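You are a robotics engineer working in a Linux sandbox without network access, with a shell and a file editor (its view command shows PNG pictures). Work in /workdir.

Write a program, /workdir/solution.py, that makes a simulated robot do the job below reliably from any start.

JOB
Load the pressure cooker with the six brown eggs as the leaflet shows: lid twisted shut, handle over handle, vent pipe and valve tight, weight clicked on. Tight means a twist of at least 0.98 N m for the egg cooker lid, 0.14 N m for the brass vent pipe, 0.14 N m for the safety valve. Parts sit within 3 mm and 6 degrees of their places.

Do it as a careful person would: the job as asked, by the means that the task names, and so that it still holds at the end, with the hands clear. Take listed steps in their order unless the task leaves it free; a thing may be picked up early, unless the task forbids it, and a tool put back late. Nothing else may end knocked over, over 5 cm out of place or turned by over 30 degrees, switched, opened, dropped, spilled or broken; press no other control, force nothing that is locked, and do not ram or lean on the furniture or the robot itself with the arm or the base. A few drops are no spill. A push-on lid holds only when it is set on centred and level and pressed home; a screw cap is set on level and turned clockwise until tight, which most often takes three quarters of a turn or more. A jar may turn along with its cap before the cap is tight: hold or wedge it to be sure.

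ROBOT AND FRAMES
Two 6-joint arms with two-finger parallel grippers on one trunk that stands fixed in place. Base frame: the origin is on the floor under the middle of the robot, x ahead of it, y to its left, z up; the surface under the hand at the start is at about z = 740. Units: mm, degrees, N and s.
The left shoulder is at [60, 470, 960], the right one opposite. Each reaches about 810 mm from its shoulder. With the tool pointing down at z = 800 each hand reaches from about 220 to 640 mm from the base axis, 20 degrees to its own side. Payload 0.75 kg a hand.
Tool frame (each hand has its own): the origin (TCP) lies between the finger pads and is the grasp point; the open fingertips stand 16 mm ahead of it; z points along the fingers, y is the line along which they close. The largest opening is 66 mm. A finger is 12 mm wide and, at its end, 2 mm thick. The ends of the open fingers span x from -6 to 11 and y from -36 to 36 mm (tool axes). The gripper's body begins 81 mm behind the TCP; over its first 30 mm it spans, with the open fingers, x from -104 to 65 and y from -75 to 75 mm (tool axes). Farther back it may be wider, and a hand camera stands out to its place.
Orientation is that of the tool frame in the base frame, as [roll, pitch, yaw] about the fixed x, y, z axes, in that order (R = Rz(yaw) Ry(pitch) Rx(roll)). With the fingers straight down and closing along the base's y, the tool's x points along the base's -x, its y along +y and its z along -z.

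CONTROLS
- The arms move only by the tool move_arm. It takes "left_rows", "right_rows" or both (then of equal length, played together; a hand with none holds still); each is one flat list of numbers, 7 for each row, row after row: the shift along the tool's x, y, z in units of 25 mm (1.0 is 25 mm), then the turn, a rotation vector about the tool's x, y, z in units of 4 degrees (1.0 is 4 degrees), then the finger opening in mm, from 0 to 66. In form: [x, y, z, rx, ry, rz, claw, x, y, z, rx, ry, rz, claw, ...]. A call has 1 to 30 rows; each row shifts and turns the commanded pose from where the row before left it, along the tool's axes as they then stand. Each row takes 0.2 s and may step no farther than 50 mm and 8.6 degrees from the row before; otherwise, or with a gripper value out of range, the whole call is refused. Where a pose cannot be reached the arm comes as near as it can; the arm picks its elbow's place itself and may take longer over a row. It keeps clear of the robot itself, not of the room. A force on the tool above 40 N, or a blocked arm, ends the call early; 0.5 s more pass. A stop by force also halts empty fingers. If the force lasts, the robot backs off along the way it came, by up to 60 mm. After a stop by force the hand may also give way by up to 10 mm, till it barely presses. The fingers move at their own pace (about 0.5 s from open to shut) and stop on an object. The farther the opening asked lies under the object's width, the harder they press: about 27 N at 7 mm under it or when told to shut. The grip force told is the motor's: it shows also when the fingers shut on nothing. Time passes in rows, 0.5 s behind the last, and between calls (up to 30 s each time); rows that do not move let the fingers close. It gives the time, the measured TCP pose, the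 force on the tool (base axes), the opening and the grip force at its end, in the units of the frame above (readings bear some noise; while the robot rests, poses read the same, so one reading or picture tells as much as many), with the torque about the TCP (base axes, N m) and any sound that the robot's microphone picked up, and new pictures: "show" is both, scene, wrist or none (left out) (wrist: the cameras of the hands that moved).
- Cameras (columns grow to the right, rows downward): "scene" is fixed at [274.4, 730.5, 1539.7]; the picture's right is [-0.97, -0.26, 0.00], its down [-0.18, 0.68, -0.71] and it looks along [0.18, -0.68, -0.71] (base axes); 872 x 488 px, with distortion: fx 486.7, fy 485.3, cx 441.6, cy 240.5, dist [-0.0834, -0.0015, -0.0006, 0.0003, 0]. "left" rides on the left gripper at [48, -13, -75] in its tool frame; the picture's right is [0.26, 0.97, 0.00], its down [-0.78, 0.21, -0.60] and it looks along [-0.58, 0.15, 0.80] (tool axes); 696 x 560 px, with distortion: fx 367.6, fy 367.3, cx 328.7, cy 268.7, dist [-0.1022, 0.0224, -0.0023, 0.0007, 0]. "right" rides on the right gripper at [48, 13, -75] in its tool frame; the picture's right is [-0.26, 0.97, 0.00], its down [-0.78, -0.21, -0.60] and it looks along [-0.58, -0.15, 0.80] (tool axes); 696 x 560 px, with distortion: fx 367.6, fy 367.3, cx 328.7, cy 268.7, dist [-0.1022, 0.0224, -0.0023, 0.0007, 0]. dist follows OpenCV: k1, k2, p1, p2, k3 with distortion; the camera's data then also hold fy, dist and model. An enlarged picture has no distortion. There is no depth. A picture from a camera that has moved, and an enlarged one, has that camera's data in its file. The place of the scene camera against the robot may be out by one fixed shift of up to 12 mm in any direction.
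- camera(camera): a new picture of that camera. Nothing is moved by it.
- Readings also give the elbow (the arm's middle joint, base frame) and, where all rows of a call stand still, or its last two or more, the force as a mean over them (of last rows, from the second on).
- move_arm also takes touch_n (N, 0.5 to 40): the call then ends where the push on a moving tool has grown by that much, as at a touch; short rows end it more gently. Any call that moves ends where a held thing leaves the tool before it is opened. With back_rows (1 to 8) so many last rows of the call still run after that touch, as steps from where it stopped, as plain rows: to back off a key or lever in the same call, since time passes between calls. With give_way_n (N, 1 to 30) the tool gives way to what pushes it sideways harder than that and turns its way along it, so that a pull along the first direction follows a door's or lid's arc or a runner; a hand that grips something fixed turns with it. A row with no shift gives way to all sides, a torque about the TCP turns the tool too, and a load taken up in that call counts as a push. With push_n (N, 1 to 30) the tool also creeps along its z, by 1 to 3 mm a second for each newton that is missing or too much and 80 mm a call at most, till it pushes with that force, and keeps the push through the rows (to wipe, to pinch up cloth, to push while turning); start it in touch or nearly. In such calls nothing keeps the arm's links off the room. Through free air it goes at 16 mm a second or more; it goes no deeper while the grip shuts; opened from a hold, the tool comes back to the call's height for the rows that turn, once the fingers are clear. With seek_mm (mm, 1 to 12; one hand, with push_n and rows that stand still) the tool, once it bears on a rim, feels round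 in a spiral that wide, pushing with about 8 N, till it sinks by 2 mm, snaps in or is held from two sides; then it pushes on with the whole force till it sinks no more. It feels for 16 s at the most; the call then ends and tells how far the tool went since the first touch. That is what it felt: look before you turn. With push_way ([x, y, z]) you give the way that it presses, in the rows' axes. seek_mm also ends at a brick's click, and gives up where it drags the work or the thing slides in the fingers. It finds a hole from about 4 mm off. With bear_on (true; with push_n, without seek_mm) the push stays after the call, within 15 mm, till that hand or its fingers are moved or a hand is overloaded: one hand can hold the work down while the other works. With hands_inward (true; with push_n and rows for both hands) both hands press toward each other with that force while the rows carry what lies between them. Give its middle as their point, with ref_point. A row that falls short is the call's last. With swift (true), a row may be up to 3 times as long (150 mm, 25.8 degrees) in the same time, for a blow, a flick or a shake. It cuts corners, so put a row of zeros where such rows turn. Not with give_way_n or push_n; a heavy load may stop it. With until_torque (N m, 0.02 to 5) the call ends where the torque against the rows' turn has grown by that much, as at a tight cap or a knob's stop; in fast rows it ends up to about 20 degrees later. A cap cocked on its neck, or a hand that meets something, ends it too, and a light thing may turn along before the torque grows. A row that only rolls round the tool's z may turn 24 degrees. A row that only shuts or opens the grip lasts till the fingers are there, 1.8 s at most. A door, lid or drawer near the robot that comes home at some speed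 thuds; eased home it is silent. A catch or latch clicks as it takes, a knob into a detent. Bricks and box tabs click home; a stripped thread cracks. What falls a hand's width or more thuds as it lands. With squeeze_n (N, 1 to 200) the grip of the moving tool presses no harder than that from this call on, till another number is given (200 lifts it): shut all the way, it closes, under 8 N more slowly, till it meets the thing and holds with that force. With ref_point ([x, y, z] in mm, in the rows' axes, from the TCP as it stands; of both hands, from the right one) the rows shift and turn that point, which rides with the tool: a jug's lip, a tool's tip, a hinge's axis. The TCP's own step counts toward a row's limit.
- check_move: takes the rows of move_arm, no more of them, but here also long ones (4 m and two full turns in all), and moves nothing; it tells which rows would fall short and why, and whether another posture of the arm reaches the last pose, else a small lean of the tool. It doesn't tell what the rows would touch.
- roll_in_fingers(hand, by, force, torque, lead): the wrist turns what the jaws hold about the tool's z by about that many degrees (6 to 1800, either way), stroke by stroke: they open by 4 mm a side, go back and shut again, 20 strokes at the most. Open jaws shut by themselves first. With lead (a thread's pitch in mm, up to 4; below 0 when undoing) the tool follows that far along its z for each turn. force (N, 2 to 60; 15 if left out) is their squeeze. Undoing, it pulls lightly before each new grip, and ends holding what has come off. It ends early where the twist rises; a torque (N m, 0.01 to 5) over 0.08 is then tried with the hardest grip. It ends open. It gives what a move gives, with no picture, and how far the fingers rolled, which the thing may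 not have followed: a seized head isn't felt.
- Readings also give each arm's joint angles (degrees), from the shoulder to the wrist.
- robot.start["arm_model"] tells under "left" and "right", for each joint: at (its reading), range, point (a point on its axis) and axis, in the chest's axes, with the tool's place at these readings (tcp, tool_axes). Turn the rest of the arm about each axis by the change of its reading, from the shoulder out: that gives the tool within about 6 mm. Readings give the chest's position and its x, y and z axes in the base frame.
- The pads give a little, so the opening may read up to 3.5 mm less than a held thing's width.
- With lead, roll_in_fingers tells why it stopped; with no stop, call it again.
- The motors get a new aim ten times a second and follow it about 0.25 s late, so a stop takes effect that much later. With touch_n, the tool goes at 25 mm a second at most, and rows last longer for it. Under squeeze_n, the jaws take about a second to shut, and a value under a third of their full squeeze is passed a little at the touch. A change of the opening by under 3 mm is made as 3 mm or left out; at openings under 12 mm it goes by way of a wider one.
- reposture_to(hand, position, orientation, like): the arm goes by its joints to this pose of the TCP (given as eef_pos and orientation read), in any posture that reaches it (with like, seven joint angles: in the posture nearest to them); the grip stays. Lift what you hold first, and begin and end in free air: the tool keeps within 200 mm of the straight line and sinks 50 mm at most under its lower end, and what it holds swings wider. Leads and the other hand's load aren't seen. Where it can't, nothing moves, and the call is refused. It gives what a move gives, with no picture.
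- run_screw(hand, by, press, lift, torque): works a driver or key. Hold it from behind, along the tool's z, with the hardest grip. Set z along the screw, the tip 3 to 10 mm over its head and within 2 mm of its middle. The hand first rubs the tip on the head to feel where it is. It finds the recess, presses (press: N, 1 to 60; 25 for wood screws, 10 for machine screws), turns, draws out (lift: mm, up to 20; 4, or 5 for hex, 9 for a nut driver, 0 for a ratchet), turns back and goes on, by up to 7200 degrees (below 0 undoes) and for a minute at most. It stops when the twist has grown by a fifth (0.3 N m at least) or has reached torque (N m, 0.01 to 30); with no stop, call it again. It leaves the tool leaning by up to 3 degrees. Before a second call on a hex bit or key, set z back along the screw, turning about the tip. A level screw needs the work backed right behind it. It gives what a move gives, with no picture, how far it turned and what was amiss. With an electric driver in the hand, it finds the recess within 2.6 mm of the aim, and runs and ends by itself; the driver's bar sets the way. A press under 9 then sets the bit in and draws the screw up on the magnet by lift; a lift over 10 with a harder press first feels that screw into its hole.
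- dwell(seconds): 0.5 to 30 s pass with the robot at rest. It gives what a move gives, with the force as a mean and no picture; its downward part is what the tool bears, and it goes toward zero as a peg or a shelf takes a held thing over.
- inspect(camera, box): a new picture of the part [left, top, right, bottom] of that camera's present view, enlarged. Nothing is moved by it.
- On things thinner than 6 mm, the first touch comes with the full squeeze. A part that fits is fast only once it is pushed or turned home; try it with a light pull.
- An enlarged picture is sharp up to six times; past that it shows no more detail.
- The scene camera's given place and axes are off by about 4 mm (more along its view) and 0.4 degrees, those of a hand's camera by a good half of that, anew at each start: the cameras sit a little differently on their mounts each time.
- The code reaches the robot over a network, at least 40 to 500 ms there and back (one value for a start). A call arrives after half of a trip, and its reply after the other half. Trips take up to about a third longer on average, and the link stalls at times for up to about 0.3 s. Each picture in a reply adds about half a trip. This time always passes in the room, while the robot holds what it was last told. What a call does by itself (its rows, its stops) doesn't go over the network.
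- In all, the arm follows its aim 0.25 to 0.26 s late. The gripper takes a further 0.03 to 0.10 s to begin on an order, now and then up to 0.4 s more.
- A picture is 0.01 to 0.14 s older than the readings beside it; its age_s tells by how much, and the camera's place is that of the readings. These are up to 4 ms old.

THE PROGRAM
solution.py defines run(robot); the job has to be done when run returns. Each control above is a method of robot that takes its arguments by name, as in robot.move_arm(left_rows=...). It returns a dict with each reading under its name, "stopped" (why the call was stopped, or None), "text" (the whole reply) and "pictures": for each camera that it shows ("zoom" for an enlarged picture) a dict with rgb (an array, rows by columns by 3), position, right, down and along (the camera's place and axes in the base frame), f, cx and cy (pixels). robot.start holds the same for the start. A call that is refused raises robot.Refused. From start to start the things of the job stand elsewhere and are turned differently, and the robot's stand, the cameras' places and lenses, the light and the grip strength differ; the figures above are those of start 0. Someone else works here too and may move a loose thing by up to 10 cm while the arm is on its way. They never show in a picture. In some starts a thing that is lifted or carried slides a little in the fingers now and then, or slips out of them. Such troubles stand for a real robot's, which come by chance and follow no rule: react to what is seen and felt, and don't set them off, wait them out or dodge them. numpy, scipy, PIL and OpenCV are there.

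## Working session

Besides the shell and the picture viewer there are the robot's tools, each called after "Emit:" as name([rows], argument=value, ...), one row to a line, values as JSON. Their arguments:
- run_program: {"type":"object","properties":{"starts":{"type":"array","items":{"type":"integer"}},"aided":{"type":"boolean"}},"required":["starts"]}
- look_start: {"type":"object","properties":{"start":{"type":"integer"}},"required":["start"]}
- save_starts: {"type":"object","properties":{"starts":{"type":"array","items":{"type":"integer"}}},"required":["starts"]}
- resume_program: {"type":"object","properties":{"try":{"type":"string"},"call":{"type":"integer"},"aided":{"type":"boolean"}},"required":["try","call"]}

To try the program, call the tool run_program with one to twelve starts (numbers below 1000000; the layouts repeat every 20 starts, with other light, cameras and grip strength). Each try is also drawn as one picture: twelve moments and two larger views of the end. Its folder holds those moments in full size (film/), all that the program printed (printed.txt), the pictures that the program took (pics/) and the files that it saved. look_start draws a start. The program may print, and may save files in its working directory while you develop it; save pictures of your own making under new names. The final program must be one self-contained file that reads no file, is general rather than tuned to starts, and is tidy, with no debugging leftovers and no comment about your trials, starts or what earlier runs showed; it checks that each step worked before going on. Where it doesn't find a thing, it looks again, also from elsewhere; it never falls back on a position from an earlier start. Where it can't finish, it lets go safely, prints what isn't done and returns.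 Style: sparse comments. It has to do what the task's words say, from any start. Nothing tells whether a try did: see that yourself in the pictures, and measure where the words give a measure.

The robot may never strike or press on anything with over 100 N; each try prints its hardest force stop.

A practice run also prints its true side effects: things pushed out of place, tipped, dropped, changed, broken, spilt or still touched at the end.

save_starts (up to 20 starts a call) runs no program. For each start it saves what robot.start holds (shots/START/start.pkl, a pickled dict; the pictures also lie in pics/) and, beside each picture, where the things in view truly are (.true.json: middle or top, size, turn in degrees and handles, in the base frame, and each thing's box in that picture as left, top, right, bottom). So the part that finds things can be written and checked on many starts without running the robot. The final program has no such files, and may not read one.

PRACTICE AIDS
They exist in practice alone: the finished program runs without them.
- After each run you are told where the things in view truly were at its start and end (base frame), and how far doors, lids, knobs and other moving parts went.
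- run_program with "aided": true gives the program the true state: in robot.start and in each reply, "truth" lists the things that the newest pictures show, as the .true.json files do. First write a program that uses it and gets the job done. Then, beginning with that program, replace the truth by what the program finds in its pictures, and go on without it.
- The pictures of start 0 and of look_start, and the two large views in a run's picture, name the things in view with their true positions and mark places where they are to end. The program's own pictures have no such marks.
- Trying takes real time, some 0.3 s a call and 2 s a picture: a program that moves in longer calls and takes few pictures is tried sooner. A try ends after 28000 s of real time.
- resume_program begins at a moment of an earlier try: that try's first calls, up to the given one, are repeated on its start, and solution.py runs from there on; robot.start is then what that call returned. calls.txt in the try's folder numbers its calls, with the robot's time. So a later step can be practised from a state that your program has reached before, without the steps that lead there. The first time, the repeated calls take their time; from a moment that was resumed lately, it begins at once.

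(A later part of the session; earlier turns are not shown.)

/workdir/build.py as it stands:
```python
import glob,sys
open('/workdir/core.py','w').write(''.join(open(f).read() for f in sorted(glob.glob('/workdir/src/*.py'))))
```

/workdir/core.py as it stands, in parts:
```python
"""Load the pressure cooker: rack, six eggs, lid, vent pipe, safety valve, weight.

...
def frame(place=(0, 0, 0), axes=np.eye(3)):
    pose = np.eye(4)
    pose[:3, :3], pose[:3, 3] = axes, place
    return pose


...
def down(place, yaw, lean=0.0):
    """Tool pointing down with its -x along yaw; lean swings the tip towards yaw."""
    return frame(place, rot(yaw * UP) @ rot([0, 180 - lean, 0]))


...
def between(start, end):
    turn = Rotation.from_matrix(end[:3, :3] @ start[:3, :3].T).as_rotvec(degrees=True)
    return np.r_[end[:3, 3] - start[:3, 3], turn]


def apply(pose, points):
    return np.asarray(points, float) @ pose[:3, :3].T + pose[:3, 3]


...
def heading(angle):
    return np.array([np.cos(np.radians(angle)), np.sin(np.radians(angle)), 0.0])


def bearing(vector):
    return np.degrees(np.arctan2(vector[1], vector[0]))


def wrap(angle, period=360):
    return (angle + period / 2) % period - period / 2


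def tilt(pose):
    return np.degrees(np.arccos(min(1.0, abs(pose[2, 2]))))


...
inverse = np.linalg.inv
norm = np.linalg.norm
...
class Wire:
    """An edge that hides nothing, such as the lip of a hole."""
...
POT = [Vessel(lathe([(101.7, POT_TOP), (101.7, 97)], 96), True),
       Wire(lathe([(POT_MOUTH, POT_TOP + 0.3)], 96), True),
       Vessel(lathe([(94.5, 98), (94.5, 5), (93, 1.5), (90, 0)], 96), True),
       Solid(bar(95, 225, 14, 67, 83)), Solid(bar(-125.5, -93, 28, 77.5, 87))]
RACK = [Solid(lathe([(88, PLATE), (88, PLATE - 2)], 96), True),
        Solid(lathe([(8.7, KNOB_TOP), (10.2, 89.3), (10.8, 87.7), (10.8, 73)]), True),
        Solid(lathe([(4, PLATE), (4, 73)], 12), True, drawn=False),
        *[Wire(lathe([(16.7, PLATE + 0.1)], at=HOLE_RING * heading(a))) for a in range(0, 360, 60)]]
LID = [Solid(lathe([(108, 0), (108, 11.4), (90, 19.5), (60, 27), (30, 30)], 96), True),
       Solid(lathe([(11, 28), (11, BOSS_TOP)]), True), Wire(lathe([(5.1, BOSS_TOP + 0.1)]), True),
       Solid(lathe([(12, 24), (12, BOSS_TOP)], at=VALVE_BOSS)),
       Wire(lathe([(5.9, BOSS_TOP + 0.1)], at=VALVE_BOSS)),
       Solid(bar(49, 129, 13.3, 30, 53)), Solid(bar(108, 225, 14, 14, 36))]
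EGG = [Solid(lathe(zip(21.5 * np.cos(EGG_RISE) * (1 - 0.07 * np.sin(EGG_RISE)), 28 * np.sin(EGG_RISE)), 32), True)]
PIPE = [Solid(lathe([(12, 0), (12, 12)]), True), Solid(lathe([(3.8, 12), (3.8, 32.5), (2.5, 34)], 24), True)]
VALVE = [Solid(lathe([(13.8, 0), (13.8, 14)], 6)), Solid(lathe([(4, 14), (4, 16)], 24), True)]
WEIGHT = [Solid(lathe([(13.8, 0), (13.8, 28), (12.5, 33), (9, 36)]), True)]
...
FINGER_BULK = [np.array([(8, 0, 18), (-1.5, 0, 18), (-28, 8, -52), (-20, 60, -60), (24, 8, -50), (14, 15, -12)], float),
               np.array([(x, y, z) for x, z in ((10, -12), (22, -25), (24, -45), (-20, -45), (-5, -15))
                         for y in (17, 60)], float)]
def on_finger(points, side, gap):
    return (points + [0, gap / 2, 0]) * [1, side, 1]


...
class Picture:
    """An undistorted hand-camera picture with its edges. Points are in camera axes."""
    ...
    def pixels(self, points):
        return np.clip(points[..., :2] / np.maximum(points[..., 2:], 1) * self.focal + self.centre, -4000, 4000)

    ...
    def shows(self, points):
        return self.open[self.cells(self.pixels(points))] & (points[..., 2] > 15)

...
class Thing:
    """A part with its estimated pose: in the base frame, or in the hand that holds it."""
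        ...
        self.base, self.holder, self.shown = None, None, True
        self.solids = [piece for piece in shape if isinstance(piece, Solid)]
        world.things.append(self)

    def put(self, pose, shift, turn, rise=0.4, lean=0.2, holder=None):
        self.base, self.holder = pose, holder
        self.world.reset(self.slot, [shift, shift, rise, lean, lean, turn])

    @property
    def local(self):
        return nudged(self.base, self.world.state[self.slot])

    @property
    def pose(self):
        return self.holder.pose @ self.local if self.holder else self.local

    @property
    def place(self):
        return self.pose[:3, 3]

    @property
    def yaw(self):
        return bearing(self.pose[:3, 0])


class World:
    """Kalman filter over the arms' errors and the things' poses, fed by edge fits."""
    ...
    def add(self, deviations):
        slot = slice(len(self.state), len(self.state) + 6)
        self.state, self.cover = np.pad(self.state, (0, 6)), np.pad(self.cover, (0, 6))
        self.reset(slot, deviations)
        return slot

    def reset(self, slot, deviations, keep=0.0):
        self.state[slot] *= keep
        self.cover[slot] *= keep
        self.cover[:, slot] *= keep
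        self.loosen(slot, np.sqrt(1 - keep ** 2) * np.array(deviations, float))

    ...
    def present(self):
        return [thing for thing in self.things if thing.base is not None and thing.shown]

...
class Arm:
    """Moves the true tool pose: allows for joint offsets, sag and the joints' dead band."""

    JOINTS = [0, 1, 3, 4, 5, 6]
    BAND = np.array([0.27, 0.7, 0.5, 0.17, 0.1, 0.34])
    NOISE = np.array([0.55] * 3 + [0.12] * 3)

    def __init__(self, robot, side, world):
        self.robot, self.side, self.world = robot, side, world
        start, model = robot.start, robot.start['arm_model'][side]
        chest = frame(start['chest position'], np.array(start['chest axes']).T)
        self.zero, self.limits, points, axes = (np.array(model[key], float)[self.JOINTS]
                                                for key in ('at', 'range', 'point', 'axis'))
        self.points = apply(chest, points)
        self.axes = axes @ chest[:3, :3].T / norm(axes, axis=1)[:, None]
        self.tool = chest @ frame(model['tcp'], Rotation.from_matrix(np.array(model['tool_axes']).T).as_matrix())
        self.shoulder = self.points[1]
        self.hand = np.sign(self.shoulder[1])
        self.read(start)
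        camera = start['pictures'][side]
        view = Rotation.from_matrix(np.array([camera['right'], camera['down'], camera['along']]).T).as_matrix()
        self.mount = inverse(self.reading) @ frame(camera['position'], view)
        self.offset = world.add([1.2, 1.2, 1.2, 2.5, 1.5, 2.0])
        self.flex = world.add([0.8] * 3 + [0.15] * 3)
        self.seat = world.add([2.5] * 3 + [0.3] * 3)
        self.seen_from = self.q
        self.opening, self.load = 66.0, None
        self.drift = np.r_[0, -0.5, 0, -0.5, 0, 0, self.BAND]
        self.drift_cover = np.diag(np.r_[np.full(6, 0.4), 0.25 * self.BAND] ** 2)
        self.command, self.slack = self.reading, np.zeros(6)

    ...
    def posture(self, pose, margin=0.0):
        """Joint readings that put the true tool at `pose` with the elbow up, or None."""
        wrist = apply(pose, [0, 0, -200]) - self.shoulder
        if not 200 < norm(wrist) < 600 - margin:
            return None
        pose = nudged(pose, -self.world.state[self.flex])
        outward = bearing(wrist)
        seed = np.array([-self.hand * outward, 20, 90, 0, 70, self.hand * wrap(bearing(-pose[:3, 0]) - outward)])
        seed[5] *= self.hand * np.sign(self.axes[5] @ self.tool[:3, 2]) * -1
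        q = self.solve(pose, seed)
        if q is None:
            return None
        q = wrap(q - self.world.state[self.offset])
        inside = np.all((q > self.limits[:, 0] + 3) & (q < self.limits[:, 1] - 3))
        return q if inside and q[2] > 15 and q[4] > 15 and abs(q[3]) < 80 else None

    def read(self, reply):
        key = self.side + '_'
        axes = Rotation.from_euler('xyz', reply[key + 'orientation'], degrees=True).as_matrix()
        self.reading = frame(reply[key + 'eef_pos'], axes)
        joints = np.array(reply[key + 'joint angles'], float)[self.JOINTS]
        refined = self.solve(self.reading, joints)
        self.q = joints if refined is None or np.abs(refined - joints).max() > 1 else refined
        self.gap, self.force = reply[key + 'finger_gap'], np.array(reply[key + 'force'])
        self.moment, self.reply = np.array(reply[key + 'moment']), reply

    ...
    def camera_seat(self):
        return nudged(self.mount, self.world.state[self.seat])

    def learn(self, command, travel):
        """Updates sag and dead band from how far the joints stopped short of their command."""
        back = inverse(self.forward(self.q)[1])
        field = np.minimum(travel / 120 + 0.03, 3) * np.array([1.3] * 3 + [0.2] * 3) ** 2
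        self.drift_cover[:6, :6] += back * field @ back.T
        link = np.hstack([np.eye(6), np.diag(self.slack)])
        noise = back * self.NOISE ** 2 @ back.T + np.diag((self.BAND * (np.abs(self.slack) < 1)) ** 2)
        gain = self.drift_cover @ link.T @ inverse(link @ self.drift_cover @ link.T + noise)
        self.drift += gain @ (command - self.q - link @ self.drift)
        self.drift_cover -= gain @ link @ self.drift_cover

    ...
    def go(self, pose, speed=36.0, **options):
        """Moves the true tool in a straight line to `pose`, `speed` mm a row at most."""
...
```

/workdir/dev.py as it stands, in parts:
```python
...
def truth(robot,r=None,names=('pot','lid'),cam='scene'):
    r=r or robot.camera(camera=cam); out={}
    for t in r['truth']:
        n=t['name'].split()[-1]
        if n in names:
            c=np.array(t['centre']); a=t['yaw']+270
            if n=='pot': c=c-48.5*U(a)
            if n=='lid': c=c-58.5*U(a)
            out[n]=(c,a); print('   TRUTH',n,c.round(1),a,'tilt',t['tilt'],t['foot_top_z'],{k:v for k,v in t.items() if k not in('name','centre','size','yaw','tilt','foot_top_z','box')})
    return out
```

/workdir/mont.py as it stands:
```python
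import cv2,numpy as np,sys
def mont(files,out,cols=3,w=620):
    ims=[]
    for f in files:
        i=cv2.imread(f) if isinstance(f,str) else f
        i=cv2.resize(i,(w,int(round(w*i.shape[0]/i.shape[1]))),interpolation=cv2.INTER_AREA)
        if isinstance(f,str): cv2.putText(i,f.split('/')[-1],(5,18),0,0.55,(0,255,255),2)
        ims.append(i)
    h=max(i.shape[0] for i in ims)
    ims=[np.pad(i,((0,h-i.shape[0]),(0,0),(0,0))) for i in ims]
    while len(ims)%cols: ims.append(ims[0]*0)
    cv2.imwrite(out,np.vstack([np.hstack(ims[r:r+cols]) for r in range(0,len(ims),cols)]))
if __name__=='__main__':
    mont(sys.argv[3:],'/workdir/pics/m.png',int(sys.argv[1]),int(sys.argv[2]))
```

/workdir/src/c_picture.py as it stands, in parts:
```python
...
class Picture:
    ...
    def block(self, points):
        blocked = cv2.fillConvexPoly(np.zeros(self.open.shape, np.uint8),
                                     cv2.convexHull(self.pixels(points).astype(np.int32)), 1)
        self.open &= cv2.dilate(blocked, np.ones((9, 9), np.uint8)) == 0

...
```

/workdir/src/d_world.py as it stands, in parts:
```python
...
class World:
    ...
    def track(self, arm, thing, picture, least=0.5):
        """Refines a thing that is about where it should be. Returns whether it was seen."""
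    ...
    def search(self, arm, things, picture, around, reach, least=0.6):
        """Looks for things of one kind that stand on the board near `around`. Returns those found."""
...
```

```bash
cd /workdir && python3 - <<'EOF'
s=open('src/e_arm.py').read()
s=s.replace("        seed[5] *= self.hand * np.sign(self.axes[5] @ self.tool[:3, 2]) * -1\n","")
s=s.replace('''        self.read(start)
        camera = start['pictures'][side]''','''        self.offset = world.add([1.2, 1.2, 1.2, 2.5, 1.5, 2.0])
        self.flex = world.add(self.FLEX)
        self.seat = world.add([2.2] * 3 + [0.3] * 3)
        self.reading, self.load = self.tool, None
        self.read(start)
        camera = start['pictures'][side]''')
s=s.replace('''        self.offset = world.add([1.2, 1.2, 1.2, 2.5, 1.5, 2.0])
        self.flex = world.add([0.8] * 3 + [0.15] * 3)
        self.seat = world.add([2.5] * 3 + [0.3] * 3)
        self.seen_from = self.q
        self.opening, self.load = 66.0, None
''','''        self.jaws = Thing(world, 'fingers', [])
        self.jaws.put(np.eye(4), 0, 0, 0, 0, self)
        self.jaws.shown, self.opening = False, 66.0
''')
s=s.replace('''    NOISE = np''','''    FLEX = np.array([1.0] * 3 + [0.2] * 3)
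    NOISE = np''')
s=s.replace('''        self.reading = frame(reply[key + 'eef_pos'], axes)
''','''        before, self.reading = self.reading, frame(reply[key + 'eef_pos'], axes)
        way = between(before, self.reading)
        self.world.reset(self.flex, self.FLEX, np.exp(-(norm(way[:3]) + 2 * norm(way[3:])) / 400))
''')
s=s.replace('''    def learn(self''','''    @property
    def camera(self):
        return self.pose @ self.camera_seat()

    def picture(self):
        """A new picture with the fingers masked. They also show how the camera sits."""
        picture = Picture(self.robot.camera(camera=self.side)['pictures'][self.side])
        if self.gap > 50 and not self.load:
            self.jaws.shape = [Wire(on_finger(edge, side, self.gap), closed=False)
                               for edge in FINGER_EDGES for side in (1, -1)]
            self.world.track(self, self.jaws, picture, 0.7)
        for piece in FINGER_BULK:
            for side in (1, -1):
                picture.block(apply(inverse(self.camera_seat()), on_finger(piece, side, self.gap)))
        return picture

    def learn(self''')
open('src/e_arm.py','w').write(s)
EOF
cat > src/f_job.py <<'EOF'


# ---------------------------------------------------------------- the job

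class Cell:
    """Both arms and the parts, with what every step needs: looking, reaching, gripping."""

    VIEWS = [(330, 290, 1060, 0, 0), (460, 280, 1050, 0, 0), (450, 250, 1020, -75, 10), (440, 230, 1020, 70, -10)]

    def __init__(self, robot):
        self.robot, self.world = robot, World()
        world = self.world
        self.left, self.right = Arm(robot, 'left', world), Arm(robot, 'right', world)
        self.pot = Thing(world, 'pot', POT, period=360)
        self.lid = Thing(world, 'lid', LID, period=360)
        self.rack = Thing(world, 'rack', RACK, period=60)
        self.eggs = [Thing(world, f'egg {k + 1}', EGG, 33) for k in range(6)]
        self.pipe = Thing(world, 'vent pipe', PIPE, 12)
        self.valve = Thing(world, 'safety valve', VALVE, 12, 60)
        self.weight = Thing(world, 'weight', WEIGHT)

    def look(self, arm):
        """Takes a picture and refines all that it shows. Returns the things seen."""
        self.view = arm.picture()
        things = [thing for thing in self.world.present() if thing.holder in (None, arm)]
        return [thing for thing in sorted(things, key=lambda thing: -thing.radius)
                if self.world.track(arm, thing, self.view)]

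    def park(self, arm):
        arm.go(down([260, 400 * arm.hand, 1060], 0), 45)

    def survey(self):
        self.park(self.right)
        for arm, kinds in ((self.left, [[self.lid], [self.pot], [self.valve], [self.pipe], [self.weight]]),
                           (self.right, [[self.rack], [self.pot], self.eggs])):
            for x, y, z, yaw, lean in self.VIEWS:
                arm.go(down([x, y * arm.hand, z], yaw * arm.hand, lean), 45)
                self.look(arm)
                for kind in kinds:
                    missing = [thing for thing in kind if thing.base is None]
                    if missing:
                        self.world.search(arm, missing, self.view, arm.place, 400)
            self.park(arm)
EOF
cat > src/z_run.py <<'EOF'


def run(robot):
    Cell(robot).survey()
EOF
cat > dbg.py <<'EOF'
"""development hooks: logging, drawing, checkpoints"""
import sys, os, io, time, pickle, numpy as np, cv2
sys.path.insert(0,'/workdir')
import core
from core import *
np.set_printoptions(suppress=True,precision=1,linewidth=220)
SHAPES=['POT','RACK','LID','EGG','PIPE','VALVE','WEIGHT']
class D: n=0; calls=0; im=None; cell=None; verbose=True; robot=None; truth={}; draw=True; save=True; out='.'; lines=[]
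class Pk(pickle.Pickler):
    def persistent_id(s,o):
        if isinstance(o,(Spy,Fake)): return ('robot',)
        if isinstance(o,Picture): return ('none',)
        if isinstance(o,list):
            for n in SHAPES:
                if o is getattr(core,n): return ('shape',n)
        if isinstance(o,Solid):
            for n in SHAPES:
                for i,p in enumerate(getattr(core,n)):
                    if o is p: return ('piece',n,i)
class Un(pickle.Unpickler):
    def persistent_load(s,p):
        if p[0]=='robot': return D.robot
        if p[0]=='none': return None
        return getattr(core,p[1]) if p[0]=='shape' else getattr(core,p[1])[min(p[2],len(getattr(core,p[1]))-1)]
def dump(o,f):
    with open(f,'wb') as h: Pk(h).dump(o)
def load(f):
    with open(f,'rb') as h: return Un(h).load()
def true_pose(t):
    n=t['name']; c=np.array(t['centre'],float); a=t['yaw']+270; z=t['foot_top_z'][0]
    if 'pot' in n: return 'pot',np.r_[(c-48.5*heading(a))[:2],z],a
    if 'lid' in n: return 'lid',np.r_[(c-58.5*heading(a))[:2],z],a
    if 'rack' in n: return 'rack',np.r_[c[:2],z],t['yaw']
    if 'egg' in n: return 'egg',c,0
    if 'pipe' in n: return 'vent pipe',np.r_[c[:2],z+8],0
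    if 'valve' in n: return 'safety valve',np.r_[c[:2],z+8],t['yaw']
    if 'weight' in n: return 'weight',np.r_[c[:2],z],0
    return None,None,None
class Fake:
    def __init__(s,reply): s.reply=reply
    def camera(s,**k): return s.reply
class Spy:
    def __init__(s,robot): s.r=robot; s.start=robot.start; s.Refused=robot.Refused
    def __getattr__(s,name):
        f=getattr(s.r,name)
        def call(**k):
            r=f(**k); D.calls+=1
            extra=[l for l in r.get('text','').split('\n') if l and not l.startswith(('left_','right_','chest','clock'))]
            if name!='camera' and (extra or r.get('stopped')): print(f'   [{D.calls}] {name}',{a:b for a,b in k.items() if 'rows' not in a},'|',r.get('stopped'),'|',' / '.join(extra)[:400])
            if name=='camera' and k['camera']!='scene':
                flush(); D.n+=1; D.last=r
                if D.save: dump((D.cell,k['camera'],r),f'look{D.n:03d}.pkl')
                print(f'  look {D.n} [{D.calls}] {k["camera"]} at',getattr(D.cell,k['camera']).place)
            if 'truth' in r: D.truth=r['truth']
            return r
        return call
def flush():
    if D.im is not None: cv2.imwrite(f'{D.out}/look{D.n:03d}.jpg',D.im,[1,88])
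    D.im=None
    if D.lines and D.verbose: print('     '+'; '.join(D.lines))
    D.lines=[]
def report(w,kind,arm,thing,pic,fit,ok):
    if D.im is None and D.draw: D.im=cv2.resize(pic.rgb[:,:,::-1],None,fx=1.5,fy=1.5,interpolation=cv2.INTER_CUBIC)
    if not fit.count: return
    seen,match=fit_last[id(fit)] if id(fit) in fit_last else w.last
    px=(pic.pixels(seen)+.5)*1.5-.5
    if D.draw and (ok or kind=='track'):
        for p,m in zip(px,match): cv2.circle(D.im,tuple(np.rint(p*4).astype(int)),5,((0,255,0) if m else (255,0,0)) if ok else (0,0,255),-1,cv2.LINE_AA,2)
        cv2.putText(D.im,f'{thing.name[:5]} {fit.share:.2f}/{fit.surprise:.0f}',tuple(np.clip(px.mean(0),10,1100).astype(int)),0,.45,(255,255,0) if ok else (0,0,255),1,cv2.LINE_AA)
    st=w.state; w.state=fit.state; p=thing.pose if not thing.holder else thing.local; w.state=st
    txt=f'{"" if kind=="track" else "S:"}{"" if ok else "NO "}{thing.name} {fit.share:.2f}/{fit.surprise:.0f}/{fit.count}'
    if thing.name!='fingers' and (not thing.name.startswith('egg') or kind!='track' or thing.holder): txt+=f' {p[:3,3]}'+(f' {bearing(p[:3,0])%thing.period:.1f}' if thing.period else '')+(f' t{tilt(p):.1f}' if tilt(p)>.6 else '')
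    if ok or kind=='track' or fit.share>.35: D.lines.append(txt)
fit_last={}
_fit=World.fit
def fit(w,*a,**k):
    r=_fit(w,*a,**k)
    if len(fit_last)>50: 
        for key in list(fit_last)[:30]: del fit_last[key]
    if r.count: fit_last[id(r)]=w.last
    return r
World.fit=fit; World.report=report
def status(c,truth=None):
    flush()
    T=[true_pose(t) for t in (truth or [])]
    for t in c.world.present():
        line=f'   {t.name:13s}{t.place} yaw {t.yaw%(t.period or 360):.1f} tilt {tilt(t.pose):.1f}'
        m=[(norm(p-t.place),p,a) for n,p,a in T if n and t.name.startswith(n)]
        if m: _,p,a=min(m,key=lambda x:x[0]); line+=f'  err {t.place-p}'+(f' {wrap(t.yaw-a,t.period):.1f}' if t.period else '')
        print(line)
    for a in(c.left,c.right): print('  ',a.side,'off',c.world.state[a.offset].round(2).tolist(),'sd',np.sqrt(np.diag(c.world.cover)[a.offset]).round(2).tolist(),'seat',c.world.state[a.seat])
def begin(robot,cls=None,resume=None):
    D.robot=Spy(robot); D.n=0; D.calls=0; D.im=None; D.lines=[]
    if resume: D.cell,D.calls,D.n=load(resume)
    else: D.cell=cls(D.robot)
    return D.cell
def check(name):
    flush(); dump((D.cell,D.calls,D.n),f'ck_{name}.pkl'); print(f'== checkpoint {name} call {D.calls}')
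EOF
cat > solution.py <<'EOF'
import sys; sys.path.insert(0,'/workdir')
from dbg import *
def run(robot):
    t=time.process_time()
    c=begin(robot,Cell); c.survey(); check('survey')
    status(c,__import__('json').load(open('/workdir/shots/0/pics/000_scene.true.json'))['things']); print('cpu',time.process_time()-t)
EOF
python3 build.py; ls shots/0/pics; cat > t8.py <<'EOF'
from dbg import *
import json
st=pickle.load(open(f'shots/{sys.argv[1]}/start.pkl','rb'))
class R(Fake):
    start=st
    def camera(s,camera): return {'pictures':{camera:st['pictures'][camera]}}
D.robot=R(None); c=D.cell=Cell(D.robot); D.out='pics'
for arm,kinds in ((c.left, [[c.lid], [c.pot], [c.valve], [c.pipe], [c.weight]]),(c.right, [[c.rack], [c.pot], c.eggs])):
    D.n+=1;t=time.time(); c.look(arm); print('look',time.time()-t)
    for k in kinds:
        m=[x for x in k if x.base is None]
        t=time.time()
        if m: c.world.search(arm,m,c.view,arm.place,400); print(m[0].name,time.time()-t)
    flush()
status(c,json.load(open('/workdir/shots/0/pics/000_scene.true.json'))['things'])
EOF
python3 t8.py 4; python3 mont.py 2 950 pics/look001.jpg pics/look002.jpg
```

```text
000_left.json
000_left.png
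000_left.true.json
000_right.json
000_right.png
000_right.true.json
000_scene.json
000_scene.png
000_scene.true.json
look 0.2392115592956543
lid 0.6344215869903564
pot 0.7312018871307373
safety valve 0.17198729515075684
vent pipe 0.11868500709533691
weight 0.11755990982055664
     fingers 0.91/2/81; S:lid 0.78/0/98 [554.2 279.3 752. ] 215.3; S:pot 0.77/2/186 [550.3 -16.8 752. ] 219.4; S:safety valve 0.80/0/70 [382.7 310.  764. ] 0.6; S:vent pipe 0.75/0/66 [382.4 376.3 764. ]; S:weight 0.66/0/70 [382.5 243.4 752. ]
look 0.2749781608581543
rack 0.18680644035339355
egg 1 0.20338797569274902
     fingers 0.93/5/77; pot 0.75/1/96 [551.8 -13.2 752. ] 220.1; S:rack 0.94/5/157 [ 574.5 -271.5  752.1] 29.7; S:egg 1 0.91/0/70 [ 374.6 -331.   785. ]; S:egg 2 0.92/0/70 [ 436.2 -331.4  785. ]; S:egg 3 0.92/0/70 [ 374.3 -395.3  785. ]; S:egg 4 0.87/0/70 [ 436.7 -266.7  785. ]; S:egg 5 0.92/0/70 [ 435.6 -395.9  785. ]; S:NO egg 6 0.38/0/70 [ 508.5 -379.7  785. ]; S:NO egg 6 0.38/0/39 [ 564.8 -454.3  785. ]; S:NO egg 6 0.37/0/40 [ 340.9 -296.4  785. ]
   pot          [548.7 -15.9 752. ] yaw 219.7 tilt 0.1  err [ 3.6  3.9 -0. ] -0.3
   lid          [551.  275.6 752. ] yaw 215.7 tilt 0.1  err [1.1 5.1 0. ] 0.7
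   rack         [ 574.3 -271.8  752.1] yaw 29.7 tilt 0.1  err [4.3 3.2 0.1] -0.3
   egg 1        [ 374.4 -331.2  785. ] yaw 1.7 tilt 0.0  err [ 3.4  3.8 -0. ]
   egg 2        [ 436.1 -331.6  785. ] yaw 359.4 tilt 0.0  err [3.1 3.4 0. ]
   egg 3        [ 374.3 -395.3  785. ] yaw 359.3 tilt 0.0  err [ 3.3  4.7 -0. ]
   egg 4        [ 436.7 -266.7  785. ] yaw 359.6 tilt 0.0  err [3.7 3.3 0. ]
   egg 5        [ 435.6 -395.9  785. ] yaw 0.6 tilt 0.0  err [ 2.6  4.1 -0. ]
   vent pipe    [379.  376.6 764. ] yaw 358.4 tilt 0.0  err [-1.   6.6 -0. ]
   safety valve [379.6 310.5 764. ] yaw 0.8 tilt 0.0  err [-0.4  5.5 -0. ] -29.2
   weight       [379.8 243.3 752. ] yaw 1.4 tilt 0.0  err [-0.2  3.3 -0. ]
   left off [0.1, -0.32, -0.29, 0.7, -0.86, 0.51] sd [0.63, 0.61, 0.95, 0.4, 0.6, 1.33] seat [ 1.4 -0.2  2.5  0.1 -0.1 -0.2]
   right off [-0.8, 0.06, -0.08, 0.74, 0.37, 1.49] sd [0.59, 0.7, 0.91, 0.39, 0.55, 1.18] seat [ 3.9  0.2 -2.8  0.1  0.   0. ]
```

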